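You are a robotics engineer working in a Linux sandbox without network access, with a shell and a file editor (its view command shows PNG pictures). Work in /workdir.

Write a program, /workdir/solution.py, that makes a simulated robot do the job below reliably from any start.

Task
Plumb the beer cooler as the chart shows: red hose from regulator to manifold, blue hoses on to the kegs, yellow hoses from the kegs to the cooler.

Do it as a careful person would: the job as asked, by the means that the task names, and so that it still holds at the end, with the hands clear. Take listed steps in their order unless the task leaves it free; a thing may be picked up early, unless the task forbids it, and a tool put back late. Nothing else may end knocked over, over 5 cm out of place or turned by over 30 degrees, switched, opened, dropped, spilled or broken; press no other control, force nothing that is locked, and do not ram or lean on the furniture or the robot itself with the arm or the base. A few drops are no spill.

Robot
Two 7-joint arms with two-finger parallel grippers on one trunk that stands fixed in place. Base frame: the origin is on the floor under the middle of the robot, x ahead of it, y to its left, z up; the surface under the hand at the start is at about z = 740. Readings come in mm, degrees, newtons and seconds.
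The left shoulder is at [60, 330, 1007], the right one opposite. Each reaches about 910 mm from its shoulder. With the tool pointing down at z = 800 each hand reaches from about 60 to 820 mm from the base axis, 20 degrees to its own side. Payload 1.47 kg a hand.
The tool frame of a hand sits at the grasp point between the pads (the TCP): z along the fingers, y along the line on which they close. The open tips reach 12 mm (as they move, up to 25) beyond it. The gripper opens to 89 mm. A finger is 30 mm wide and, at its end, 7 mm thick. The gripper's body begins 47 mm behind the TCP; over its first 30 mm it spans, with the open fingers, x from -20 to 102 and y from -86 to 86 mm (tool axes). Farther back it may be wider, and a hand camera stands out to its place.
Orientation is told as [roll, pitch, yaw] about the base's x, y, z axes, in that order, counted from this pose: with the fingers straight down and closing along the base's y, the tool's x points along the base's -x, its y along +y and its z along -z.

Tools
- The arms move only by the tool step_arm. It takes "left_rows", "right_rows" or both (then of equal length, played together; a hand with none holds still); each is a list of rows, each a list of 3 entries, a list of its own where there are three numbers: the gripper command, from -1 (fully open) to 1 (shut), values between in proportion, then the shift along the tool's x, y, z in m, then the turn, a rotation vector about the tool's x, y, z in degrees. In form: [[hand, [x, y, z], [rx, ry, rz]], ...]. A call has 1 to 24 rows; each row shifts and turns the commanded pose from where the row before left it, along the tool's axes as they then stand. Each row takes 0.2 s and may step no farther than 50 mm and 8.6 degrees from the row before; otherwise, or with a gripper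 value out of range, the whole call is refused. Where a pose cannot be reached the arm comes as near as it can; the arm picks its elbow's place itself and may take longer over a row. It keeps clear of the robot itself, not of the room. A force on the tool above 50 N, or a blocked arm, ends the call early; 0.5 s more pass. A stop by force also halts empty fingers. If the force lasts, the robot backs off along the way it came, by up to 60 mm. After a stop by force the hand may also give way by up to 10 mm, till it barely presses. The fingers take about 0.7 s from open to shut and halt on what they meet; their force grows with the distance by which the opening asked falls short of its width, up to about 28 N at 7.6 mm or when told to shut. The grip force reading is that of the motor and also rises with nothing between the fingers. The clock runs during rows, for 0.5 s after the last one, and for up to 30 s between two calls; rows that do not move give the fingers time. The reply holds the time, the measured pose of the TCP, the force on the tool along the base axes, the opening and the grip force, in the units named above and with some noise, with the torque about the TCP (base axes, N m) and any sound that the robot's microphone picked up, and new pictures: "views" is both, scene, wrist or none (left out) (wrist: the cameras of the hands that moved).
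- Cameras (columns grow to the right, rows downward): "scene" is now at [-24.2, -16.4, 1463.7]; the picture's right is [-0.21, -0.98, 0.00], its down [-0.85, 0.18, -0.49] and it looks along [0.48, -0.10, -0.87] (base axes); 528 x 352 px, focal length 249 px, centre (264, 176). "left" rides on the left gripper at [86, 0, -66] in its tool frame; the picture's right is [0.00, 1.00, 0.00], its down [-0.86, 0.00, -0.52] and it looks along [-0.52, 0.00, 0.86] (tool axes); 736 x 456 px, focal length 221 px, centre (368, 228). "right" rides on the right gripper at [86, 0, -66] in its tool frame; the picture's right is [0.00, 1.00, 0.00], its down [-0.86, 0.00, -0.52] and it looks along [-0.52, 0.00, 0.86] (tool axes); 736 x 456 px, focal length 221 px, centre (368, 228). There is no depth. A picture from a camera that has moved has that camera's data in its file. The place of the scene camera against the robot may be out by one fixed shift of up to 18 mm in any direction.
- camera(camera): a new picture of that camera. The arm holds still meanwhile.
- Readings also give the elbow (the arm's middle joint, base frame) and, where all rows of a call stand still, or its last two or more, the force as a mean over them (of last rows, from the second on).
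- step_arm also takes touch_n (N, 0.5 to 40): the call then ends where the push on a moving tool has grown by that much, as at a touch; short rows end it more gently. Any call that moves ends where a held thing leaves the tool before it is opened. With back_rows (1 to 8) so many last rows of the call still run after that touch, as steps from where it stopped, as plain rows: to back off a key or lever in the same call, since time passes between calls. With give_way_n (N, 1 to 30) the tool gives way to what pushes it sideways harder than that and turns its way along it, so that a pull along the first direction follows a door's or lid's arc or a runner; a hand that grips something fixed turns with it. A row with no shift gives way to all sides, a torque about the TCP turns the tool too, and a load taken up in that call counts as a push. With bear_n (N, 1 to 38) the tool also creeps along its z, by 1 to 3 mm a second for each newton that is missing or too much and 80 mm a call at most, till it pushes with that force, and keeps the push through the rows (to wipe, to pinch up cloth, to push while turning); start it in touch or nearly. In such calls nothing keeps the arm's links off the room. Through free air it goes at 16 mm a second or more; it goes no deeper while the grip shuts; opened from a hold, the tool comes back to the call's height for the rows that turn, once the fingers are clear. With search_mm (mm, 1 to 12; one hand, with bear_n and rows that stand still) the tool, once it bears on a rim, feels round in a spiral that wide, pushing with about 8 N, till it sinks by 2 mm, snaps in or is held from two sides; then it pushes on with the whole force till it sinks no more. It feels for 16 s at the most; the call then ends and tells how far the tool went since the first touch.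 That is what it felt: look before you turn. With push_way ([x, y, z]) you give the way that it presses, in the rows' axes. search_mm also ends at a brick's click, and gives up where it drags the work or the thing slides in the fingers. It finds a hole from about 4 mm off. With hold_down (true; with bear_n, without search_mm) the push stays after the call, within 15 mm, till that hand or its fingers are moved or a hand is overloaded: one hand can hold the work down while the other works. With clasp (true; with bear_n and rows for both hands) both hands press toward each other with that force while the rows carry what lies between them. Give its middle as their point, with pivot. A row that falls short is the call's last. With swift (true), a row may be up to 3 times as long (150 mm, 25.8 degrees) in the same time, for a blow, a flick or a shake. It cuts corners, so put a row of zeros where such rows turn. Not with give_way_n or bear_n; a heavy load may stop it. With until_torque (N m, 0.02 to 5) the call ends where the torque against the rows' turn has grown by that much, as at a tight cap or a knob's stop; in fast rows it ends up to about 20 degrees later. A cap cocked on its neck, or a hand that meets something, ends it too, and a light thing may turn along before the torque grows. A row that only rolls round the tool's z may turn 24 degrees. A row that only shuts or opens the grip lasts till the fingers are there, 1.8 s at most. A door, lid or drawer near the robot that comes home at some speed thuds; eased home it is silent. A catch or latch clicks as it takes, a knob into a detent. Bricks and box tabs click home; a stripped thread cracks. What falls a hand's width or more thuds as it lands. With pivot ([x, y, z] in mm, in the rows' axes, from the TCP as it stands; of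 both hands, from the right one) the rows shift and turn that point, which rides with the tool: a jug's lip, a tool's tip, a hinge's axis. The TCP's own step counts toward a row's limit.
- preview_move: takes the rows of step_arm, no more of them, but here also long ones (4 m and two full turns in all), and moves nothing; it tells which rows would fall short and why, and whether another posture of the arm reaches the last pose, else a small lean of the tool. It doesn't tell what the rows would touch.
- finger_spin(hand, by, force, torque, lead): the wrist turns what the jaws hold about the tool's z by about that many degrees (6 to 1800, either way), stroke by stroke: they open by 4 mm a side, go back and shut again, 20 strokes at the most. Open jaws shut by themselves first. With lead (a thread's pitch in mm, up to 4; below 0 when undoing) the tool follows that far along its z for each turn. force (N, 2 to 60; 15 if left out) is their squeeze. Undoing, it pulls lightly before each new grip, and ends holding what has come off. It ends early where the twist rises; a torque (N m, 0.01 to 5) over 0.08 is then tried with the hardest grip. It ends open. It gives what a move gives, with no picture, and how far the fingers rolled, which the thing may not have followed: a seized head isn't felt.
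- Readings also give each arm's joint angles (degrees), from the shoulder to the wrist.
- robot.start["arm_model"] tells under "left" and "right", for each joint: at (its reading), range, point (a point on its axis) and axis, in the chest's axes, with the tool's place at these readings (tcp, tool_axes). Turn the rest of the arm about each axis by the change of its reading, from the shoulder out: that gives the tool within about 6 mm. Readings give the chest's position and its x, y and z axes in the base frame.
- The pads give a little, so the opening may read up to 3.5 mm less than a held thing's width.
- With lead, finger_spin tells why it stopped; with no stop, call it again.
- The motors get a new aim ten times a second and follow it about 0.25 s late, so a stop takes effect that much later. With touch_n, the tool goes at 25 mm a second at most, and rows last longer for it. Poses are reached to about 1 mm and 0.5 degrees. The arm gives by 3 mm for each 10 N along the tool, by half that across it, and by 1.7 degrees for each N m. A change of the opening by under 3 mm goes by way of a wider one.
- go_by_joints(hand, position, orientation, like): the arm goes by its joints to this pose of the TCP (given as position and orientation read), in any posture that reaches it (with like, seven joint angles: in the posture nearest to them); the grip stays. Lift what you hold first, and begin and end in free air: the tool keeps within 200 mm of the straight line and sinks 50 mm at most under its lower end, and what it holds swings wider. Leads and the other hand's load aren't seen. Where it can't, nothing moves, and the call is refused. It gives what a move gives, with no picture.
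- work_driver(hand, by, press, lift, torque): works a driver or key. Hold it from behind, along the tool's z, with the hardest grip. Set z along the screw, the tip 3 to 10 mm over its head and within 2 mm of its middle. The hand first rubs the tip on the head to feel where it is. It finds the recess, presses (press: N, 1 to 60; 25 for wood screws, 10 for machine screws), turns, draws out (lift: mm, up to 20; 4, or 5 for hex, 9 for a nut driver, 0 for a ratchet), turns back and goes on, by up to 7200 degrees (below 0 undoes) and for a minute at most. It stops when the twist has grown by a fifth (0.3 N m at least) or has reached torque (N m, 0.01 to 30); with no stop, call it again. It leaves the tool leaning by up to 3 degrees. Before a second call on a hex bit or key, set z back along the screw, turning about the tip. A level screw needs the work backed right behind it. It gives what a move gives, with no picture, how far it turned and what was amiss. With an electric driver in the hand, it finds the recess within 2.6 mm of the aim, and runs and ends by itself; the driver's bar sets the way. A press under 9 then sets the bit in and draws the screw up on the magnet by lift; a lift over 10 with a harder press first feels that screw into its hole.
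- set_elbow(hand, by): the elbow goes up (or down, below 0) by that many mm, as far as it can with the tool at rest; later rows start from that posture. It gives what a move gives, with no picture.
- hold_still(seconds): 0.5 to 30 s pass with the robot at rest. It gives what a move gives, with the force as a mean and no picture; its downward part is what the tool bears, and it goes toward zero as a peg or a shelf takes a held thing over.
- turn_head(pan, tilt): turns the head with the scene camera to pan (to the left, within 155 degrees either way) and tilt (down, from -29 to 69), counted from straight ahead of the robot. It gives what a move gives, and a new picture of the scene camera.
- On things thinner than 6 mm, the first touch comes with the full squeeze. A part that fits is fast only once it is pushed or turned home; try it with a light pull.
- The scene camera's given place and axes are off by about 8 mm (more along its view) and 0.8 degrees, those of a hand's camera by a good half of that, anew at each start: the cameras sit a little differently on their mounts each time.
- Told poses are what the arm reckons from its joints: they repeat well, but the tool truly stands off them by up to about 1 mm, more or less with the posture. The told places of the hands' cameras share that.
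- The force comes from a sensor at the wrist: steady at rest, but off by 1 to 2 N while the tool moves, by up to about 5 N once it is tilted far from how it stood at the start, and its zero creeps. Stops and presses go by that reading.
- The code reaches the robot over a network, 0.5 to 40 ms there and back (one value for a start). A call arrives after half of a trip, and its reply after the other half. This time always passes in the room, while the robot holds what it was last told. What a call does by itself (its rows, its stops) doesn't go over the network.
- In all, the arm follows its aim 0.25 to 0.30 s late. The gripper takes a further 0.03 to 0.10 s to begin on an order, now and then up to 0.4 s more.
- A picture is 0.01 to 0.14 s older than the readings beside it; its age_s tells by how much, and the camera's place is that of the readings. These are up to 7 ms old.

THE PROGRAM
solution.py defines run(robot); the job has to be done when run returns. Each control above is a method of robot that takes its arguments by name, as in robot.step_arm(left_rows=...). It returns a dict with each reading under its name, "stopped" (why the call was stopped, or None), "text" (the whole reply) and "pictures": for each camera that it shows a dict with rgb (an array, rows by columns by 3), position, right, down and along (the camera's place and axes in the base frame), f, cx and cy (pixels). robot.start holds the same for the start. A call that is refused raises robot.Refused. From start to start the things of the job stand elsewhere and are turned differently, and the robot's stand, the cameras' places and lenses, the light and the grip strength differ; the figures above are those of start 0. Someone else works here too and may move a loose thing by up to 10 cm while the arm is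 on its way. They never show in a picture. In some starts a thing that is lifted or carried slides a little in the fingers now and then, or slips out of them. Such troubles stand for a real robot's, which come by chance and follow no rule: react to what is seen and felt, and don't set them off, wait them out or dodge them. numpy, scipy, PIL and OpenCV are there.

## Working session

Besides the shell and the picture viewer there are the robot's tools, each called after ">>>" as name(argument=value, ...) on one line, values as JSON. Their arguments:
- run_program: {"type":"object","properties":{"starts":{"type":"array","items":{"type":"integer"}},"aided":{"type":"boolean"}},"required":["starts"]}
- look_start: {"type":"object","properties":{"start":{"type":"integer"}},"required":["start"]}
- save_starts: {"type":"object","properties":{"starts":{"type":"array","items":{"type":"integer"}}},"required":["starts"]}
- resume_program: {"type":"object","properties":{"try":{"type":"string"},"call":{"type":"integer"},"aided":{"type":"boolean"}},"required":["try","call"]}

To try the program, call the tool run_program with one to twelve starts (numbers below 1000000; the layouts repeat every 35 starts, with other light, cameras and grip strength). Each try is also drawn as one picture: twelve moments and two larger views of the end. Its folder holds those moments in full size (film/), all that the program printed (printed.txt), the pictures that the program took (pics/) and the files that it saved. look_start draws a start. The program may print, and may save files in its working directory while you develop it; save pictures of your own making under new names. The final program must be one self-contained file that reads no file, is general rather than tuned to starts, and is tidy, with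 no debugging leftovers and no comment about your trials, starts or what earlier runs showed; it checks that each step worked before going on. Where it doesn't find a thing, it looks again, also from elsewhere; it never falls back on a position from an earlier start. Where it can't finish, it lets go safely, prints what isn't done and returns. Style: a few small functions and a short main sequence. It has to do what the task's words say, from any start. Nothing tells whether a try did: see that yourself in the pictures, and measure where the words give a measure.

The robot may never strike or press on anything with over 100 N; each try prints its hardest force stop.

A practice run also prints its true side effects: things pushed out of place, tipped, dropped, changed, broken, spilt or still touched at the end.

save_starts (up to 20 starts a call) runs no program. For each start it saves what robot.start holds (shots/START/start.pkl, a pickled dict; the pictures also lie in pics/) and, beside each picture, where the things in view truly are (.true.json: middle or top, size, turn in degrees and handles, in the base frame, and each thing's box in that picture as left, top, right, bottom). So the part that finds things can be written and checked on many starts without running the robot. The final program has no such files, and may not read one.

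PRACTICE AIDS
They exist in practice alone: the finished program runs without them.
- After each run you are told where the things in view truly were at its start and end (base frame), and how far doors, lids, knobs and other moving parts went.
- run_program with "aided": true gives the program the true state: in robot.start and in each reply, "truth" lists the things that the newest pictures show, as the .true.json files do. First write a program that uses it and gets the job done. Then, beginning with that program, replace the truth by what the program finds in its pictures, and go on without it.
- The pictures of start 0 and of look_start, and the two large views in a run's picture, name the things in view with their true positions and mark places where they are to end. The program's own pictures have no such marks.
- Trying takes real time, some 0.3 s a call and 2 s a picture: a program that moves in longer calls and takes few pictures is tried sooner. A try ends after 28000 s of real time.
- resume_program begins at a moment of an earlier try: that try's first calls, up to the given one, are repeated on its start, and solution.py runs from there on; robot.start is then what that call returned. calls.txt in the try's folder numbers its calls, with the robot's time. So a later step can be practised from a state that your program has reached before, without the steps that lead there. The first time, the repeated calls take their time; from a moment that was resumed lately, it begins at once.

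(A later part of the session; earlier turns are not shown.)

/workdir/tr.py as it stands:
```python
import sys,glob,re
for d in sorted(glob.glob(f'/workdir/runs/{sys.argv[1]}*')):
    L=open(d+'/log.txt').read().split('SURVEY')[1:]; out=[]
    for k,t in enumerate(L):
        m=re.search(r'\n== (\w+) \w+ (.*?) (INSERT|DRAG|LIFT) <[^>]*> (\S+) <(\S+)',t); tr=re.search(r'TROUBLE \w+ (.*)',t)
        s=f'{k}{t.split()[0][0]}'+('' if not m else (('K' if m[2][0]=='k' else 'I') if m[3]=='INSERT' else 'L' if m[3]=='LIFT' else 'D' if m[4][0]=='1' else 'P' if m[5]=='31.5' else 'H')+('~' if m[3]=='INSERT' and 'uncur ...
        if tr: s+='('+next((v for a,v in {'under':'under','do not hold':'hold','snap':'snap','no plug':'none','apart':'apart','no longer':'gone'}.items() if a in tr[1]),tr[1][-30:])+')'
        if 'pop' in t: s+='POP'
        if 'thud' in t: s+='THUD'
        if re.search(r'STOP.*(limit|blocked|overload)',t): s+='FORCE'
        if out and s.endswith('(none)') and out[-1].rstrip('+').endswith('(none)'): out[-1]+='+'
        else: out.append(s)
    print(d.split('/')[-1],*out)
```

>>> run_program(starts=[69,45,41,49,56,36], aided=true)

```text
start 69: the program ran to its end; ended at 1446 s after 594 calls; force stops 0; side effects: none; picture: runs/020_start69/film.png
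truly, at the start (base frame, mm): red hose middle [518.0, 185.0, 744.0]; red hose plug middle [450.0, 84.0, 748.0], turned -18.0 degrees; red hose plug middle [487.0, 63.0, 748.0], turned 129.0 degrees; blue hose middle [463.0, -10.0, 744.0]; blue hose plug middle [505.0, -123.0, 748.0], turned 77.0 degrees; blue hose plug middle [542.0, -143.0, 748.0], turned 110.0 degrees; blue hose middle [333.0, 178.0, 744.0]; blue hose plug middle [311.0, 21.0, 748.0], turned 153.0 degrees; blue hose plug middle [353.0, 21.0, 748.0], turned 37.0 degrees; yellow hose middle [384.0, -315.0, 747.0]; yellow hose plug middle [437.0, -168.0, 748.0], turned -35.0 degrees; yellow hose plug middle [505.0, -216.0, 750.0], turned -140.0 degrees; yellow hose middle [373.0, -371.0, 745.0]; yellow hose plug middle [237.0, -253.0, 748.0], turned -170.0 degrees; yellow hose plug middle [440.0, -204.0, 749.0], turned -122.0 degrees
truly, at the end (base frame, mm): red hose middle [421.0, 240.0, 769.0]; red hose plug middle [538.0, 195.0, 790.0], turned -85.0 degrees; red hose plug middle [538.0, 300.0, 790.0], turned -76.0 degrees; blue hose middle [486.0, -97.0, 810.0]; blue hose plug middle [538.0, 95.0, 790.0], turned 91.0 degrees; blue hose plug middle [566.0, -196.0, 928.0], turned -88.0 degrees; blue hose middle [419.0, 24.0, 819.0]; blue hose plug middle [566.0, -26.0, 928.0], turned 112.0 degrees; blue hose plug middle [538.0, 145.0, 790.0], turned 90.0 degrees; yellow hose middle [449.0, -306.0, 810.0]; yellow hose plug middle [538.0, -459.0, 790.0], turned 90.0 degrees; yellow hose plug middle [566.0, -244.0, 928.0], turned 110.0 degrees; yellow hose middle [433.0, -217.0, 819.0]; yellow hose plug middle [566.0, -74.0, 928.0], turned -69.0 degrees; yellow hose plug middle [538.0, -390.0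, 790.0], turned 89.0 degrees
All five hoses are plugged in as the chart shows.

start 45: the program ran to its end; ended at 1079 s after 425 calls; force stops 0; side effects: none; picture: runs/020_start45/film.png
truly, at the start (base frame, mm): red hose middle [487.0, 248.0, 748.0]; red hose plug middle [533.0, 137.0, 755.0], turned -91.0 degrees; red hose plug middle [569.0, 162.0, 749.0], turned 172.0 degrees; blue hose middle [537.0, 201.0, 744.0]; blue hose plug middle [440.0, 75.0, 748.0], turned 29.0 degrees; blue hose plug middle [477.0, 54.0, 748.0], turned 0.0 degrees; blue hose middle [274.0, 246.0, 730.0]; blue hose plug middle [308.0, 90.0, 748.0], turned -160.0 degrees; blue hose plug middle [360.0, 118.0, 748.0], turned -150.0 degrees; yellow hose middle [527.0, -213.0, 745.0]; yellow hose plug middle [553.0, -81.0, 748.0], turned 119.0 degrees; yellow hose plug middle [593.0, -69.0, 748.0], turned 92.0 degrees; yellow hose middle [439.0, -238.0, 744.0]; yellow hose plug middle [441.0, -80.0, 748.0], turned 18.0 degrees; yellow hose plug middle [482.0, -86.0, 748.0], turned 109.0 degrees
truly, at the end (base frame, mm): red hose middle [470.0, 298.0, 775.0]; red hose plug middle [588.0, 350.0, 790.0], turned -85.0 degrees; red hose plug middle [588.0, 245.0, 790.0], turned -90.0 degrees; blue hose middle [485.0, -25.0, 814.0]; blue hose plug middle [616.0, -146.0, 928.0], turned 150.0 degrees; blue hose plug middle [588.0, 145.0, 790.0], turned 90.0 degrees; blue hose middle [478.0, 76.0, 810.0]; blue hose plug middle [616.0, 24.0, 928.0], turned -90.0 degrees; blue hose plug middle [588.0, 195.0, 790.0], turned 89.0 degrees; yellow hose middle [492.0, -149.0, 824.0]; yellow hose plug middle [616.0, -24.0, 927.0], turned 84.0 degrees; yellow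 hose plug middle [588.0, -341.0, 790.0], turned 89.0 degrees; yellow hose middle [474.0, -271.0, 816.0]; yellow hose plug middle [616.0, -194.0, 928.0], turned -83.0 degrees; yellow hose plug middle [588.0, -409.0, 790.0], turned 90.0 degrees
All five hoses are plugged in as the chart shows.

start 41: the program ran to its end; ended at 2040 s after 813 calls; force stops 0; side effects: none; picture: runs/020_start41/film.png
truly, at the start (base frame, mm): red hose middle [355.0, 249.0, 744.0]; red hose plug middle [405.0, 137.0, 748.0], turned 80.0 degrees; red hose plug middle [436.0, 155.0, 748.0], turned -174.0 degrees; blue hose middle [294.0, 297.0, 746.0]; blue hose plug middle [290.0, 138.0, 748.0], turned 178.0 degrees; blue hose plug middle [337.0, 144.0, 748.0], turned -138.0 degrees; blue hose middle [281.0, 118.0, 744.0]; blue hose plug middle [292.0, -12.0, 748.0], turned 19.0 degrees; blue hose plug middle [330.0, -29.0, 748.0], turned 54.0 degrees; yellow hose middle [348.0, -289.0, 745.0]; yellow hose plug middle [391.0, -139.0, 748.0], turned -24.0 degrees; yellow hose plug middle [412.0, -144.0, 748.0], turned -17.0 degrees; yellow hose middle [294.0, -323.0, 745.0]; yellow hose plug middle [281.0, -166.0, 748.0], turned 7.0 degrees; yellow hose plug middle [298.0, -166.0, 748.0], turned -92.0 degrees
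truly, at the end (base frame, mm): red hose middle [370.0, 297.0, 769.0]; red hose plug middle [488.0, 245.0, 790.0], turned 84.0 degrees; red hose plug middle [488.0, 350.0, 790.0], turned 90.0 degrees; blue hose middle [369.0, 74.0, 819.0]; blue hose plug middle [516.0, 24.0, 928.0], turned 98.0 degrees; blue hose plug middle [488.0, 195.0, 790.0], turned 90.0 degrees; blue hose middle [412.0, -28.0, 810.0]; blue hose plug middle [488.0, 145.0, 790.0], turned 92.0 degrees; blue hose plug middle [516.0, -146.0, 928.0], turned -96.0 degrees; yellow hose middle [389.0, -176.0, 811.0]; yellow hose plug middle [516.0, -25.0, 928.0], turned 72.0 degrees; yellow hose plug middle [488.0, -341.0, 790.0], turned 90.0 degrees; yellow hose middle [381.0, -261.0, 819.0]; yellow hose plug middle [488.0, -409.0, 790.0], turned -90.0 degrees; yellow hose plug middle [516.0, -194.0, 928.0], turned -93.0 degrees
All five hoses are plugged in as the chart shows.

start 49: the program ran to its end; ended at 1554 s after 587 calls; force stops 0; side effects: none; picture: runs/020_start49/film.png
truly, at the start (base frame, mm): red hose middle [416.0, 279.0, 744.0]; red hose plug middle [468.0, 167.0, 748.0], turned 152.0 degrees; red hose plug middle [503.0, 191.0, 748.0], turned -173.0 degrees; blue hose middle [492.0, 208.0, 746.0]; blue hose plug middle [440.0, 63.0, 748.0], turned 157.0 degrees; blue hose plug middle [480.0, 51.0, 748.0], turned -8.0 degrees; blue hose middle [251.0, 208.0, 743.0]; blue hose plug middle [301.0, 57.0, 748.0], turned -154.0 degrees; blue hose plug middle [339.0, 76.0, 748.0], turned -154.0 degrees; yellow hose middle [411.0, -243.0, 746.0]; yellow hose plug middle [472.0, -93.0, 748.0], turned -27.0 degrees; yellow hose plug middle [505.0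, -119.0, 748.0], turned -28.0 degrees; yellow hose middle [396.0, -211.0, 749.0]; yellow hose plug middle [320.0, -72.0, 748.0], turned -150.0 degrees; yellow hose plug middle [357.0, -63.0, 749.0], turned -136.0 degrees
truly, at the end (base frame, mm): red hose middle [420.0, 347.0, 768.0]; red hose plug middle [538.0, 295.0, 790.0], turned -90.0 degrees; red hose plug middle [538.0, 400.0, 790.0], turned 91.0 degrees; blue hose middle [432.0, 23.0, 817.0]; blue hose plug middle [566.0, -96.0, 928.0], turned -101.0 degrees; blue hose plug middle [538.0, 195.0, 790.0], turned 90.0 degrees; blue hose middle [419.0, 127.0, 819.0]; blue hose plug middle [566.0, 74.0, 928.0], turned -91.0 degrees; blue hose plug middle [538.0, 245.0, 790.0], turned 90.0 degrees; yellow hose middle [432.0, -116.0, 825.0]; yellow hose plug middle [566.0, 26.0, 928.0], turned 84.0 degrees; yellow hose plug middle [538.0, -291.0, 790.0], turned -89.0 degrees; yellow hose middle [441.0, -148.0, 810.0]
Not finished: the yellow plugs could not all be put home. Never plugged: ['cooler 2']

start 56: the program ran to its end; ended at 1214 s after 494 calls; force stops 0; side effects: none; picture: runs/020_start56/film.png
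truly, at the start (base frame, mm): red hose middle [348.0, 293.0, 747.0]; red hose plug middle [393.0, 176.0, 748.0], turned -139.0 degrees; red hose plug middle [446.0, 212.0, 749.0], turned -119.0 degrees; blue hose middle [389.0, 207.0, 753.0]; blue hose plug middle [374.0, 55.0, 748.0], turned 8.0 degrees; blue hose plug middle [417.0, 51.0, 748.0], turned 13.0 degrees; blue hose middle [335.0, 183.0, 745.0]; blue hose plug middle [253.0, 47.0, 748.0], turned -23.0 degrees; blue hose plug middle [292.0, 31.0, 748.0], turned -22.0 degrees; yellow hose middle [377.0, -262.0, 744.0]; yellow hose plug middle [404.0, -106.0, 748.0], turned 7.0 degrees; yellow hose plug middle [444.0, -118.0, 748.0], turned 107.0 degrees; yellow hose middle [266.0, -219.0, 744.0]; yellow hose plug middle [219.0, -68.0, 748.0], turned 34.0 degrees; yellow hose plug middle [260.0, -61.0, 748.0], turned 134.0 degrees
truly, at the end (base frame, mm): red hose middle [383.0, 335.0, 774.0]; red hose plug middle [488.0, 295.0, 790.0], turned -91.0 degrees; red hose plug middle [488.0, 400.0, 790.0], turned 90.0 degrees; blue hose middle [383.0, 30.0, 813.0]; blue hose plug middle [516.0, -96.0, 928.0], turned 107.0 degrees; blue hose plug middle [488.0, 195.0, 790.0], turned 91.0 degrees; blue hose middle [369.0, 125.0, 819.0]; blue hose plug middle [516.0, 74.0, 928.0], turned 98.0 degrees; blue hose plug middle [488.0, 245.0, 790.0], turned 90.0 degrees; yellow hose middle [385.0, -113.0, 822.0]; yellow hose plug middle [516.0, 26.0, 928.0], turned -55.0 degrees; yellow hose plug middle [488.0, -291.0, 790.0], turned 90.0 degrees; yellow hose middle [374.0, -221.0, 816.0]; yellow hose plug middle [516.0, -144.0, 928.0], turned 74.0 degrees; yellow hose plug middle [488.0, -359.0, 790.0],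 turned 90.0 degrees
All five hoses are plugged in as the chart shows.

start 36: the program ran to its end; ended at 1310 s after 509 calls; force stops 0; side effects: none; picture: runs/020_start36/film.png
truly, at the start (base frame, mm): red hose middle [397.0, 165.0, 746.0]; red hose plug middle [445.0, 52.0, 748.0], turned -147.0 degrees; red hose plug middle [475.0, 68.0, 748.0], turned -151.0 degrees; blue hose middle [366.0, 263.0, 746.0]; blue hose plug middle [273.0, 132.0, 749.0], turned -126.0 degrees; blue hose plug middle [349.0, 100.0, 749.0], turned -52.0 degrees; blue hose middle [297.0, 189.0, 749.0]; blue hose plug middle [323.0, 37.0, 749.0], turned -106.0 degrees; blue hose plug middle [372.0, 54.0, 753.0], turned 119.0 degrees; yellow hose middle [462.0, -204.0, 744.0]; yellow hose plug middle [423.0, -69.0, 748.0], turned 149.0 degrees; yellow hose plug middle [458.0, -46.0, 748.0], turned 63.0 degrees; yellow hose middle [286.0, -275.0, 744.0]; yellow hose plug middle [260.0, -118.0, 748.0], turned 26.0 degrees; yellow hose plug middle [302.0, -117.0, 748.0], turned 126.0 degrees
truly, at the end (base frame, mm): red hose middle [402.0, 236.0, 782.0]; red hose plug middle [488.0, 244.0, 790.0], turned -90.0 degrees; red hose plug middle [488.0, 349.0, 790.0], turned 92.0 degrees; blue hose middle [361.0, 89.0, 833.0]; blue hose plug middle [488.0, 195.0, 790.0], turned -91.0 degrees; blue hose plug middle [516.0, 24.0, 928.0], turned -89.0 degrees; blue hose middle [402.0, 12.0, 818.0]; blue hose plug middle [516.0, -146.0, 928.0], turned -83.0 degrees; blue hose plug middle [488.0, 146.0, 790.0], turned 88.0 degrees; yellow hose middle [394.0, -153.0, 824.0]; yellow hose plug middle [516.0, -24.0, 928.0], turned -31.0 degrees; yellow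 hose plug middle [488.0, -341.0, 790.0], turned 90.0 degrees; yellow hose middle [374.0, -271.0, 816.0]; yellow hose plug middle [516.0, -194.0, 928.0], turned -76.0 degrees; yellow hose plug middle [488.0, -409.0, 790.0], turned 90.0 degrees
All five hoses are plugged in as the chart shows.
```

```bash
cd /workdir; python3 tr.py 020
```

```text
020_start36 0rI 1rI 2r 3bP 4bK 5bH 6bI 7bH 8bP 9bK 10bH 11bI 12b 13y(none) 14yH 15yK 16yI 17yK 18yI 19y 20r 21b 22y
020_start41 0rI 1rI 2r 3bK 4bI 5bK 6bI 7b 8yH 9yK 10y(apart) 11y(apart) 12y(apart) 13yKPOP 14y(apart) 15yH 16yH 17yD 18yI 19yD(the arm fell short) 20yD(the arm fell short) 21yD(the arm fell short) 22yD(the arm fell short) 23yH 24yK 25y(none)+ 27yD(gone) 28y(none) 29yD(gone) 30y(none)+ 32yKPOP 33yH 34yI 35y 36r 37b 38y
020_start45 0rI 1rI 2r 3bK 4bI 5bK 6bI 7b 8yH 9yK 10yI 11yH(under) 12yH 13yK 14yI 15y 16r 17b 18y
020_start49 0rI 1rI 2r 3bK 4bP 5bI 6bK 7bI 8b 9yH 10yP 11yH(under) 12yP 13yI 14y(apart) 15y(apart) 16y(apart) 17yK 18yK 19y(none)++++++++++++++
020_start56 0rI 1rH 2rH 3rI 4r 5bK 6bH 7bI 8bK(under) 9bK 10bI 11b 12yK 13yH 14yI 15yK 16yD 17yI 18y 19r 20b 21y
020_start69 0rI 1rI 2r 3bI 4bH 5bH 6bK 7bK 8bI 9b 10yH 11yD(under) 12yD(under) 13yH 14yK 15y(none)++ 18yK 19yP 20yI 21yI 22y 23r 24b 25y
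```

```bash
cd /workdir && ls && wc -l p1_base.py p2_vision.py p3_hand.py p4_act.py dev.py
```

```text
__pycache__
build.sh
cal0.py
cal004.pkl
cal1.py
dev.py
dv.py
exp.py
kin.py
lay.py
lib0.py
lib1.py
lint.py
mont.py
off.py
p1_base.py
p2_vision.py
p3_hand.py
p4_act.py
pics
runs
s.sh
seg.py
shots
solution.py
start0
story.py
story2.py
story3.py
sub.py
t_cal.py
t_cloud.py
t_det.py
t_fit.py
t_flat.py
t_j1.py
t_miss.py
t_pair.py
t_plan.py
t_seat.py
t_tint.py
t_unt.py
t_vis.py
tr.py
und.py
v
wire.py
x_hang.py
x_post.py
  150 p1_base.py
  385 p2_vision.py
  109 p3_hand.py
  478 p4_act.py
   71 dev.py
 1193 total
```

```bash
cd /workdir && cat p4_act.py
```

```text
# ---------------------------------------------------------------- looking round

# Where the left hand looks at the sockets from, as [x, y, z, roll, pitch, yaw]; the right one mirrors it.
OUTLOOKS = ((-110, 80, 190, 0, -25, 0), (-120, 60, 240, 0, -20, -20), (-130, 160, 160, 25, -25, 10),
            (-130, 260, 160, 0, -15, 20), (-140, 200, 160, 0, -15, 50), (-140, 130, 180, 0, 0, 100))


def inspect_equipment(hands, offset):
    """Looks at the sockets with each hand in turn: the equipment's frame and the cameras' mounts."""
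    shots = []
    for index, hand in enumerate(hands):
        hands[1 - index].park()
        hand.park()
        hand.travel(pose(offset) @ tool((330, 100 * hand.sign, 1020)))
        shots.append((index, hand.picture()))
        rig = rough_rig([picture for _, picture in shots[:1] + shots[-1:]])
        for outlook in np.multiply(OUTLOOKS, (1, hand.sign, 1, hand.sign, 1, hand.sign)):
            hand.move(pose(rig[:3] + offset, (0, 0, rig[3])) @ tool(outlook[:3], outlook[3:]))
            shots.append((index, hand.picture()))
        hand.move(shifted(hand.aim, z=100))
    return fit_rig(shots, rig)


def locate_equipment(hands):
    """Finds the equipment, if need be from several places, and makes its frame that of the hands."""
    for offset in ((0, 0, 0), (-20, 40, 30), (0, -40, 50)):
        with suppress(Trouble):
            frame, mounts = inspect_equipment(hands, offset)
            for hand, mount in zip(hands, mounts):
                hand.reframe(frame, mount)
            return
    raise Trouble("the equipment was not found")


def survey(hands, colour, tries):
    """Four views from above of where the hoses of this colour lie; on later tries, from other places."""
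    offset = RANDOM.uniform(-70, 70) if tries else 0
    for hand in hands:
        hand.park()
    hand, middle, views = hands[colour == "yellow"], {"red": 180, "blue": 70, "yellow": -210}[colour], []
    for x, y, pitch in ((-70, 80, 0), (-195, 130, 15), (-195, -60, 15), (-70, -130, 0)):
        hand.travel(tool((x, middle + offset + y * hand.sign, SAFE_HEIGHT), (0, pitch, 180)))
        views.append(hand.look())
    return views


def pairings(items):
    if not items:
        yield []
    for other in items[1:]:
        for rest in pairings([item for item in items[1:] if item != other]):
            yield [(items[0], other)] + rest


# A plug (None if it is hidden), the socket that it belongs in and the path of its hose.
Job = namedtuple("Job", "plug socket path")


class Scene:
    """What a survey shows of the hoses of one colour."""

    def __init__(self, views, colour, snapped):
        self.views, self.colour, self.snapped = views, colour, snapped
        clouds = {name: hose_cloud(views, name) for name in CHART}
        self.seated = [socket for socket in sockets_of(colour) if socket in snapped and self.holds(socket)]
        self.empty = [socket for socket in sockets_of(colour) if socket not in self.seated]
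        self.loose = find_plugs(views, colour, clouds[colour], [*map(home_pose, self.seated)])
        self.cloud = np.vstack([*clouds.values(), *map(balls, self.loose)])
        self.solids = [*FIXTURES.values()] + [
            (*transform(home_pose(socket), [(TAIL, 0, 0), (0, 0, 0)]), BARREL_RADIUS)
            for socket in snapped if socket not in self.empty]

    def holds(self, socket):
        """Whether a plug is seen to sit home in the socket."""
        plug = fit_plug(self.views, self.colour, home_pose(socket), spread=(5, .5, .2, 1, 1))
        note(' holds', socket, inv(home_pose(socket)) @ plug, misfit(self.views, self.colour, [plug], excess=0))
        return (misfit(self.views, self.colour, [plug], excess=0)[0] < .4
                and home_pose(socket)[0, 3] - plug[0, 3] < 3.5)

    def pairs(self, doubt):
        """The hoses as (end, other end, path); an end is a socket, a loose plug or None if hidden."""
        plugs, count = [*map(home_pose, self.seated), *self.loose], len(sockets_of(self.colour))
        ends = self.seated + self.loose + [None] * count
        halves = [trace(self.views, self.colour, plug) for plug in plugs]
        costs, paths = defaultdict(lambda: 45), {}
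        for i, j in itertools.combinations(range(len(plugs)), 2):
            cost, paths[i, j] = join(halves[i], halves[j])
            if j < len(self.seated):
                likely = PARTNER[ends[i]] == ends[j]
            else:
                likely = apart(plugs[i], plugs[j]) < 55 and plugs[i][:3, 0] @ plugs[j][:3, 0] > .9
            costs[i, j] = min(cost, 60) - 8 * likely
        options = sorted((sum(costs[pair] for pair in pairs), pairs) for pairs in pairings([*range(count)]))
        note(' costs', {p: round(c) for p, c in costs.items()}, options[0][1])
        if len(self.seated) % 2 and options[1:] and options[1][0] - options[0][0] < doubt:
            raise Trouble("the hoses cannot be told apart")
        return [(ends[i], ends[j], paths[i, j] if costs[i, j] < 45 else trace(self.views, self.colour, plugs[i], .85)[0][0])
                for i, j in options[0][1] if i < len(plugs)]

    def jobs(self, tries):
        """For each unfinished hose its possible next jobs: a begun hose first, then the hindmost.

        If the free plug of a begun hose stays out of sight, that hose is begun anew.
        """
        free = [line for line in CHART[self.colour] if {*line} <= {*self.empty}]
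        begun, fresh = [], []
        for end, other, path in self.pairs(6 - 2 * tries):
            if not isinstance(end, str) and free:
                socket = max(free[0], key=lambda name: SOCKETS[name][1] * handedness(path, self.colour))
                fresh.append([Job(end, socket, path), Job(other, PARTNER[socket], path[::-1])])
            elif isinstance(end, str) and not isinstance(other, str) and PARTNER[end] in self.empty:
                anew = [Job(home_pose(end), end, path)] * (other is None and tries > 1)
                begun.append(anew + [Job(other, PARTNER[end], path[::-1])])
        return begun + sorted(fresh, key=lambda jobs: -jobs[0].path[:, 0].max())

    def other_than(self, path):
        """The cloud without this stretch of hose and the plugs at its ends."""
        ends = [path[end] + np.outer(range(8), path[end] - path[before]) for end, before in ((0, 1), (-1, -2))]
        return self.cloud[~near(self.cloud, np.vstack([path, *ends]), 9)]

    def clear_of_solids(self, at, opening):
        points = np.vstack([lattice(solid, 7) for solid in gripper_solids(opening)])
        return distance_to(self.solids, transform(at, points)).min() > 2

    def room(self, grasp):
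        own = (near(self.cloud, grasp.job.path[max(0, grasp.index - 6):grasp.index + 7], 7)
               | near(self.cloud, core(grasp.target), grasp.width / 2 + 2))
        return clearance(self.cloud[~own], grasp.target @ grasp.hold, grasp.opening)


def handedness(path, colour):
    """Above 0 if the hose's hairpin bend turns left. Plugged in against its bend, a hose curls."""
    bend = path[HOSE_LENGTH[colour] // 12 - 14:][:31]
    return np.cross(bend, np.roll(bend, -1, 0))[:, 2].sum()


def clearance(cloud, at, opening):
    """The distance to the cloud: from the fingertips, and from the parts that could hook a hose."""
    local = transform(inv(at), cloud[:, :3])
    room = distance_to(gripper_solids(opening), local) - cloud[:, 3]
    return room[local[:, 2] > 0].min(initial=20), np.sort([*room[local[:, 2] < -25], 20, 20, 20])[2]


def near(cloud, points, reach):
    """Which of the cloud's points are near any of the points; heights count less, as they are less sure."""
    return cdist(cloud[:, :3], points, w=(1, 1, .25)).min(1, initial=np.inf) < reach


# ---------------------------------------------------------------- choosing a grasp

# The target is the plug (index 0) or a piece of its path; hold is the tool's pose in the target's frame.
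Grasp = namedtuple("Grasp", "job target width hold opening index")


def plug_grasps(job):
    holds = [pose((x, 0, 0), (roll, pitch, 0)) @ tool((0, 0, height), (0, 0, flip)) for flip in (180, 0)
             for x, roll, pitch, height in ((-7, 0, 0, 18.5), (-7, 0, -9, 20), (-7, 14, 0, 21.5), (-7, -14, 0, 21.5))]
    return [Grasp(job, job.plug, 2 * BARREL_RADIUS, hold, opening, 0)
            for hold in holds for opening in (28, 22) if job.plug is not None]


def pin_grasps(job):
    """Grasps that fit beside a touching plug, where there is no room for a finger at the barrel."""
    holds = [tool((TIP + 3, 0, 20), (0, 0, flip)) for flip in (180, 0)]
    return [Grasp(job, job.plug, 2 * PIN_RADIUS, hold, opening, 0)
            for hold in holds for opening in (16, 11) if job.plug is not None]


def hose_grasps(scene, job, spacing=11):
    """Grasps of the straight pieces of a hose's leg that lie that far from the rest of it."""
    grasps = []
    for i in range(4, len(job.path) // 2 + 1):
        piece, rest = job.path[i - 2:i + 3], np.delete(job.path, np.s_[max(0, i - 6):i + 7], axis=0)
        shown = np.mean([view.support(scene.colour, piece) for view in scene.views])
        level = abs(piece[0, 2] - piece[-1, 2]) < 12 and -3 < piece[2, 2] < 60
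        straight = norm(job.path[i - 4] - 2 * job.path[i] + job.path[i + 4]) < 11
        if shown > .8 and level and straight and cdist(piece[:, :2], rest[:, :2]).min() > spacing:
            spot = raised(upright(piece.mean(0), (piece[0] - piece[-1]) * (1, 1, 0)), HOSE_RADIUS)
            holds = [tool((0, 0, FINGERTIP - min(spot[2, 3], 9)), (0, 0, flip)) for flip in (180, 0)]
            grasps += [Grasp(job, spot, 2 * HOSE_RADIUS, hold, opening, i) for hold in holds for opening in (20, 12)]
    return grasps


def hover(grasp):
    """The tool pose from which the target is looked at closely."""
    return grasp.target @ grasp.hold @ pose((-15, 0, -70))


def at_socket(at):
    """Whether a plug, or the tool that holds it, is at one of the sockets."""
    return any(norm(place_of(at) - np.add(place, (-20, 0, 10))) < 22 for place in SOCKETS.values())


def merit(grasp):
    """How good a grasp is, apart from its room. Plugs in a socket or at the table's edge are urgent."""
    value = grasp.opening / 8 + grasp.hold[0, 0] / 2 - 8 * norm(grasp.hold[:2, 2]) - grasp.index / 4
    urgency = 10 * at_socket(grasp.target) + np.interp(grasp.target[0, 3] - TABLE_EDGE, (0, 40), (6, 0))
    return value + (urgency + 4 * grasp.job.socket.startswith("keg")) * (grasp.index == 0)


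def ranked(scene, grasps, misses, squeeze):
    """The grasps that have room, the best first."""
    scored = []
    for grasp in grasps:
        low, high = scene.room(grasp)
        missed = sum(apart(miss, grasp.target @ grasp.hold) < 15 for miss in misses)
        if low > -squeeze and high > 2 and missed < 2:
            scored.append((merit(grasp) + min(low, 4) + min(high, 15) / 8 - 3 * missed, grasp))
    for _, grasp in sorted(scored, key=lambda entry: -entry[0]):
        at = grasp.target @ grasp.hold
        stages = (at, grasp.opening), (at @ pose((0, 0, -26)), 0), (hover(grasp), 0)
        if all(scene.clear_of_solids(*stage) for stage in stages):
            note('  option', at, grasp.opening, scene.room(grasp))
            yield grasp


def seat(grasp):
    """The tool's pose when the held plug is home."""
    roll = np.degrees(np.arcsin(grasp.hold[1, 2]))
    return home_pose(grasp.job.socket) @ pose(turn=(-roll, 0, 0)) @ grasp.hold


def way_out(at):
    """Poses that lift what is held at this tool pose, first drawing it back if it is at a socket."""
    free = shifted(at, x=-25 * at_socket(at))
    return [free, free @ pose((0, 0, -30))]


def way_to_socket(scene, grasp):
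    """The poses that lift a plug, and those that then bring it before its socket.

    A hose's first plug goes so high that the hose slides out from among the others and hangs free.
    """
    start, goal = way_out(grasp.target @ grasp.hold)[-1], shifted(seat(grasp), x=-45, z=35)
    if PARTNER[grasp.job.socket] in scene.empty:
        top = np.array([-160, (start[1, 3] + goal[1, 3]) / 2, HOSE_LENGTH[scene.colour] - 45])
        tops = [shifted(end, *top - place_of(end)) for end in (start, goal)]
        return [raised(start, .6 * top[2]), tops[0]], [tops[1], goal]
    ends = [shifted(end, x=min(0, -115 - end[0, 3])) for end in (start, goal)]
    passed = cdist(scene.cloud[:, :2], np.linspace(ends[0][:2, 3], ends[1][:2, 3], 20)).min(1) < 50
    height = max(scene.cloud[passed, 2].max(initial=150) + 45, goal[2, 3])
    return [raised(start, height)], [raised(ends[0], height), raised(ends[1], height), ends[1], goal]


def way_home(scene, grasp):
    """All the poses of plugging in, and the way up of a tool that the push has tilted."""
    (lift, carry), home = way_to_socket(scene, grasp), seat(grasp)
    tilted = turned(home, (0, 10, 0), SOCKETS[grasp.job.socket])
    return [*lift, *carry, home, shifted(tilted, z=40), raised(home, SAFE_HEIGHT)]


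def elbow_room(points, cloud, enough=40):
    """How far the points are from the cloud on the table's plane; a raised hose needs a wider berth."""
    gaps = cdist(points.reshape(-1, 3)[:, :2], cloud[:, :2]) - (cloud[:, 2] - 25).clip(0, 45)
    return gaps.min(1, initial=enough).reshape(points.shape[:-1])


def outside(points, margin=0):
    """How far the points are outside the open middle of the table."""
    return distance_to([((TABLE_EDGE + 65, -350, -999), (-110, 400, 999), margin)], points).clip(0)


def way_aside(scene, grasp):
    """Poses that swing the held leg of a hose so that its plug comes to lie in the open."""
    path, at = grasp.job.path, grasp.target @ grasp.hold
    leg = path[:len(path) // 2]
    others = scene.other_than(leg)
    moves = np.array([pose((x, y, 0)) @ turned(np.eye(4), (0, 0, yaw), leg[-1])
                      for x, y, yaw in RANDOM.normal(size=(3000, 3)) * (60, 60, 30)])
    marks = np.array([4 * leg[0] - 3 * leg[1], place_of(at), transform(at, (85, 0, 0)), leg[-1]])
    plug, grip, camera, bend = moved = np.stack([transform(move, marks) for move in moves], 1)
    shifts = norm(moved - marks[:, None], axis=2)
    stretch = (norm(bend - path[-1], axis=1) - norm(leg[-1] - path[-1])).clip(0)
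    score = (elbow_room(plug, others) + elbow_room((plug + marks[0]) / 2, others, 20)
             + elbow_room(plug - bend + leg[-1], path[-20:]) + elbow_room(grip, others) / 2
             - outside(plug) - outside(grip, 30) - outside(camera, 80) - outside(bend, 70) / 2
             + shifts[1].clip(0, 45) - (.06, 0, .03, .15) @ shifts
             - stretch * (PARTNER[grasp.job.socket] in scene.seated))
    goals, arches = moves[np.argsort(-score)[:500]] @ at, others[others[:, 2] > 60]
    unhooked = (goal for goal in goals if scene.clear_of_solids(goal, 28)
                and all(clearance(arches, blend(at, goal, share), 28)[1] > 2 for share in (.25, .5, .75, 1)))
    return [shifted(next(unhooked, goals[0]), z=30)]


def able_hand(hands, grasp, way):
    """A hand that can make the grasp and go on along the way, or None."""
    stops = [grasp.target @ grasp.hold, *way]
    for hand in sorted(hands, key=lambda hand: max(map(hand.stretch, stops))):
        if all(180 < hand.stretch(stop) < 700 for stop in stops):
            hands[hand is hands[0]].park()
            if hand.reaches(*stops):
                return hand
    return None


def choices(scene, misses, tries):
    """Yields (action, grasp, way) for what could be done next, the most useful first.

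    The more tries have been in vain, the more hoses and the tighter grasps are considered.
    """
    for jobs in scene.jobs(tries)[:1 + tries // 3]:
        grasps = [grasp for job in jobs for grasp in plug_grasps(job)]
        for grasp in ranked(scene, grasps, misses, 1 + tries / 2):
            yield plug_in, grasp, way_home(scene, grasp)
        grasps += [grasp for job in jobs for grasp in pin_grasps(job) + hose_grasps(scene, job, 11 - 1.5 * tries)]
        for grasp in ranked(scene, grasps, misses, 1 + tries / 2):
            yield lay_aside, grasp, way_aside(scene, grasp)


def plan(hands, scene, options):
    """The first of the options that is clear of the equipment and that a hand can do, with that hand."""
    for action, grasp, way in itertools.islice(options, 60):
        if all(scene.clear_of_solids(at, 28) for at in way) and (hand := able_hand(hands, grasp, way)):
            return hand, action, grasp, way
    raise Trouble("no plug can be taken")


# ---------------------------------------------------------------- handling a plug

def sight_plug(view, scene, plug):
    """The plug's pose by a close look, which also tells whether it has been moved."""
    others = beside(plug, scene.loose)
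    seen = fit_plug([view], scene.colour, plug, others, spread=(10, 10, .2, 1, 30))
    note('close', misfit([view], scene.colour, [seen], others), misfit([view], scene.colour, [seen], excess=0), 'moved', inv(plug) @ seen)
    if misfit([view], scene.colour, [seen], excess=0)[0] > .35 or apart(seen, plug) > 8:
        raise Trouble("the plug is no longer there")
    return seen if misfit([view], scene.colour, [seen], others)[0] < .25 else plug


def sight_hose(view, scene, spot):
    """The pose of a piece of hose by a close look, which also tells whether it has been moved."""
    strip = np.array([(x, y, 0) for x in range(-12, 13, 3) for y in (-3, -1.5, 0, 1.5, 3)])
    guesses = [spot @ pose((0, y, 0), (0, 0, yaw)) for y in np.arange(-5, 5.1, .5) for yaw in range(-16, 17, 4)]
    shown = view.sample(view.tint[scene.colour], np.array([transform(guess, strip) for guess in guesses])).mean(1)
    note('close', shown.max(), 'moved', inv(spot) @ guesses[shown.argmax()])
    if shown.max() < .5:
        raise Trouble("the hose is no longer there")
    return guesses[shown.argmax()]


def feel(hand, *goals, force=6, step=5):
    """Goes through the poses until it meets resistance, and tells how far from the last it ended."""
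    with suppress(Trouble):
        hand.move(*goals, step=step, touch_n=force)
    return apart(hand.pose, goals[-1])


def check_held(hand, grasp):
    if not grasp.width - 4 < hand.gap < 2 * BARREL_RADIUS + 2:
        raise Trouble("the fingers do not hold it")


def pick(hand, scene, grasp):
    hand.travel(hover(grasp))
    sight = sight_plug if grasp.target is grasp.job.plug else sight_hose
    at = sight(hand.look(), scene, grasp.target) @ grasp.hold
    hand.move(at @ pose((0, 0, -26)), touch_n=10)
    hand.grip(grasp.opening)
    if feel(hand, at) > 3.5:
        raise Trouble("something is under the fingers")
    hand.grip(0)
    check_held(hand, grasp)


def push(hand, poses, **options):
    hand.play(poses, bear_n=20, push_way=hand.aim[0, :3].tolist(), **options)


def insert(hand, colour, grasp):
    """Pushes the held plug into its socket until it snaps, rocking it if it sticks."""
    check_held(hand, grasp)
    view, mouth, home = hand.look(), SOCKETS[grasp.job.socket], home_pose(grasp.job.socket)
    plug = fit_plug([view], colour, view.tool @ inv(seat(grasp)) @ home, spread=(5, .3, 1, 2, .3))
    goal = home @ inv(plug) @ view.tool
    note('in hand', misfit([view], colour, [plug]), inv(home) @ seat(grasp) @ inv(view.tool) @ plug)
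    if apart(goal, seat(grasp)) > 6:
        raise Trouble("the plug sits badly in the fingers")
    hand.move(turned(shifted(goal, x=BARREL_FRONT - TIP - 5), (0, -2, 0), mouth), touch_n=10)
    hand.sounds = ""
    push(hand, [hand.aim] * 4, search_mm=6)
    for turn in ((0, -5, 0), (0, 0, 4), (0, 10, 0)):
        if "snap" not in hand.sounds:
            check_held(hand, grasp)
            note('wiggle', turn, inv(goal) @ hand.pose)
            push(hand, [turned(hand.aim, np.multiply(turn, np.sin(phase)), mouth)
                        for phase in np.linspace(0, 2 * np.pi, 17)])
    note('depth', place_of(hand.pose) - place_of(goal))
    if "snap" not in hand.sounds:
        hand.move(shifted(hand.aim, x=-40), step=10)
        raise Trouble("the plug did not snap in")


def set_down(hand):
    feel(hand, shifted(hand.aim, z=FINGERTIP + 3 - hand.aim[2, 3]))


def lay_aside(hand, scene, grasp, way):
    """Swings what the hand holds aside, as far as the hose allows."""
    lift = way_out(hand.aim)
    feel(hand, *lift, raised(way[-1], lift[-1][2, 3]), force=8)
    set_down(hand)


def plug_in(hand, scene, grasp, way):
    """Takes the held plug to its socket and pushes it home, or else puts it back on the table."""
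    lift, carry = way_to_socket(scene, grasp)
    scene.snapped.discard(grasp.job.socket)
    try:
        hand.move(*way_out(hand.aim), step=10)
        hand.move(*lift, step=20, touch_n=10)
        hand.move(*carry, step=20)
        insert(hand, scene.colour, grasp)
    except Trouble:
        if hand.gap > 2:
            lay_aside(hand, scene, grasp, way_aside(scene, grasp))
        raise
    scene.snapped.add(grasp.job.socket)


def let_go(hand, opening):
    """Opens the fingers and rises, backing out from under a hose that catches on the camera."""
    hand.grip(opening)
    free = shifted(hand.aim @ pose((0, 0, -35)), x=-10 * at_socket(hand.aim))
    for here, there in itertools.pairwise(free @ pose((-back, 0, 0)) for back in (0, 0, 60, 120)):
        feel(hand, here, there, raised(there, SAFE_HEIGHT), force=8, step=11)
        if not hand.stopped:
            return


def carry_out(scene, hand, action, grasp, way):
    """Makes the grasp and does the action. The hand ends empty whatever happens."""
    try:
        pick(hand, scene, grasp)
        action(hand, scene, grasp, way)
    finally:
        let_go(hand, max(grasp.opening, grasp.width + 12))


def connect(hands, colour, snapped):
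    """Plugs in hoses of one colour until all their plugs are seen to be home.

    Returns whether they were so at the first look.
    """
    misses, tries = [], 0
    for attempt in range(12 + 6 * len(sockets_of(colour))):
        try:
            scene = Scene(survey(hands, colour, tries), colour, snapped)
            if not scene.empty:
                return attempt == 0
            hand, action, grasp, way = plan(hands, scene, choices(scene, misses, tries))
            misses.append(grasp.target @ grasp.hold)
            carry_out(scene, hand, action, grasp, way)
            if action is plug_in:
                misses, tries = [], 0
                continue
        except Trouble as trouble:
            note("!! TROUBLE", colour, trouble)
        tries += 1
        if tries > 14:
            break
    raise Trouble(f"the {colour} plugs could not all be put home")


def run(robot):
    hands, snapped = [Hand(robot, "left"), Hand(robot, "right")], set()
    try:
        locate_equipment(hands)
        for _ in range(4):
            if all([connect(hands, colour, snapped) for colour in CHART]):
                break
        print("All five hoses are plugged in as the chart shows.")
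    except (Trouble, robot.Refused) as trouble:
        print(f"Not finished: {trouble}. Never plugged:", [name for name in SOCKETS if name not in snapped])
    for hand in hands:
        with suppress(Trouble, robot.Refused):
            hand.park()
```

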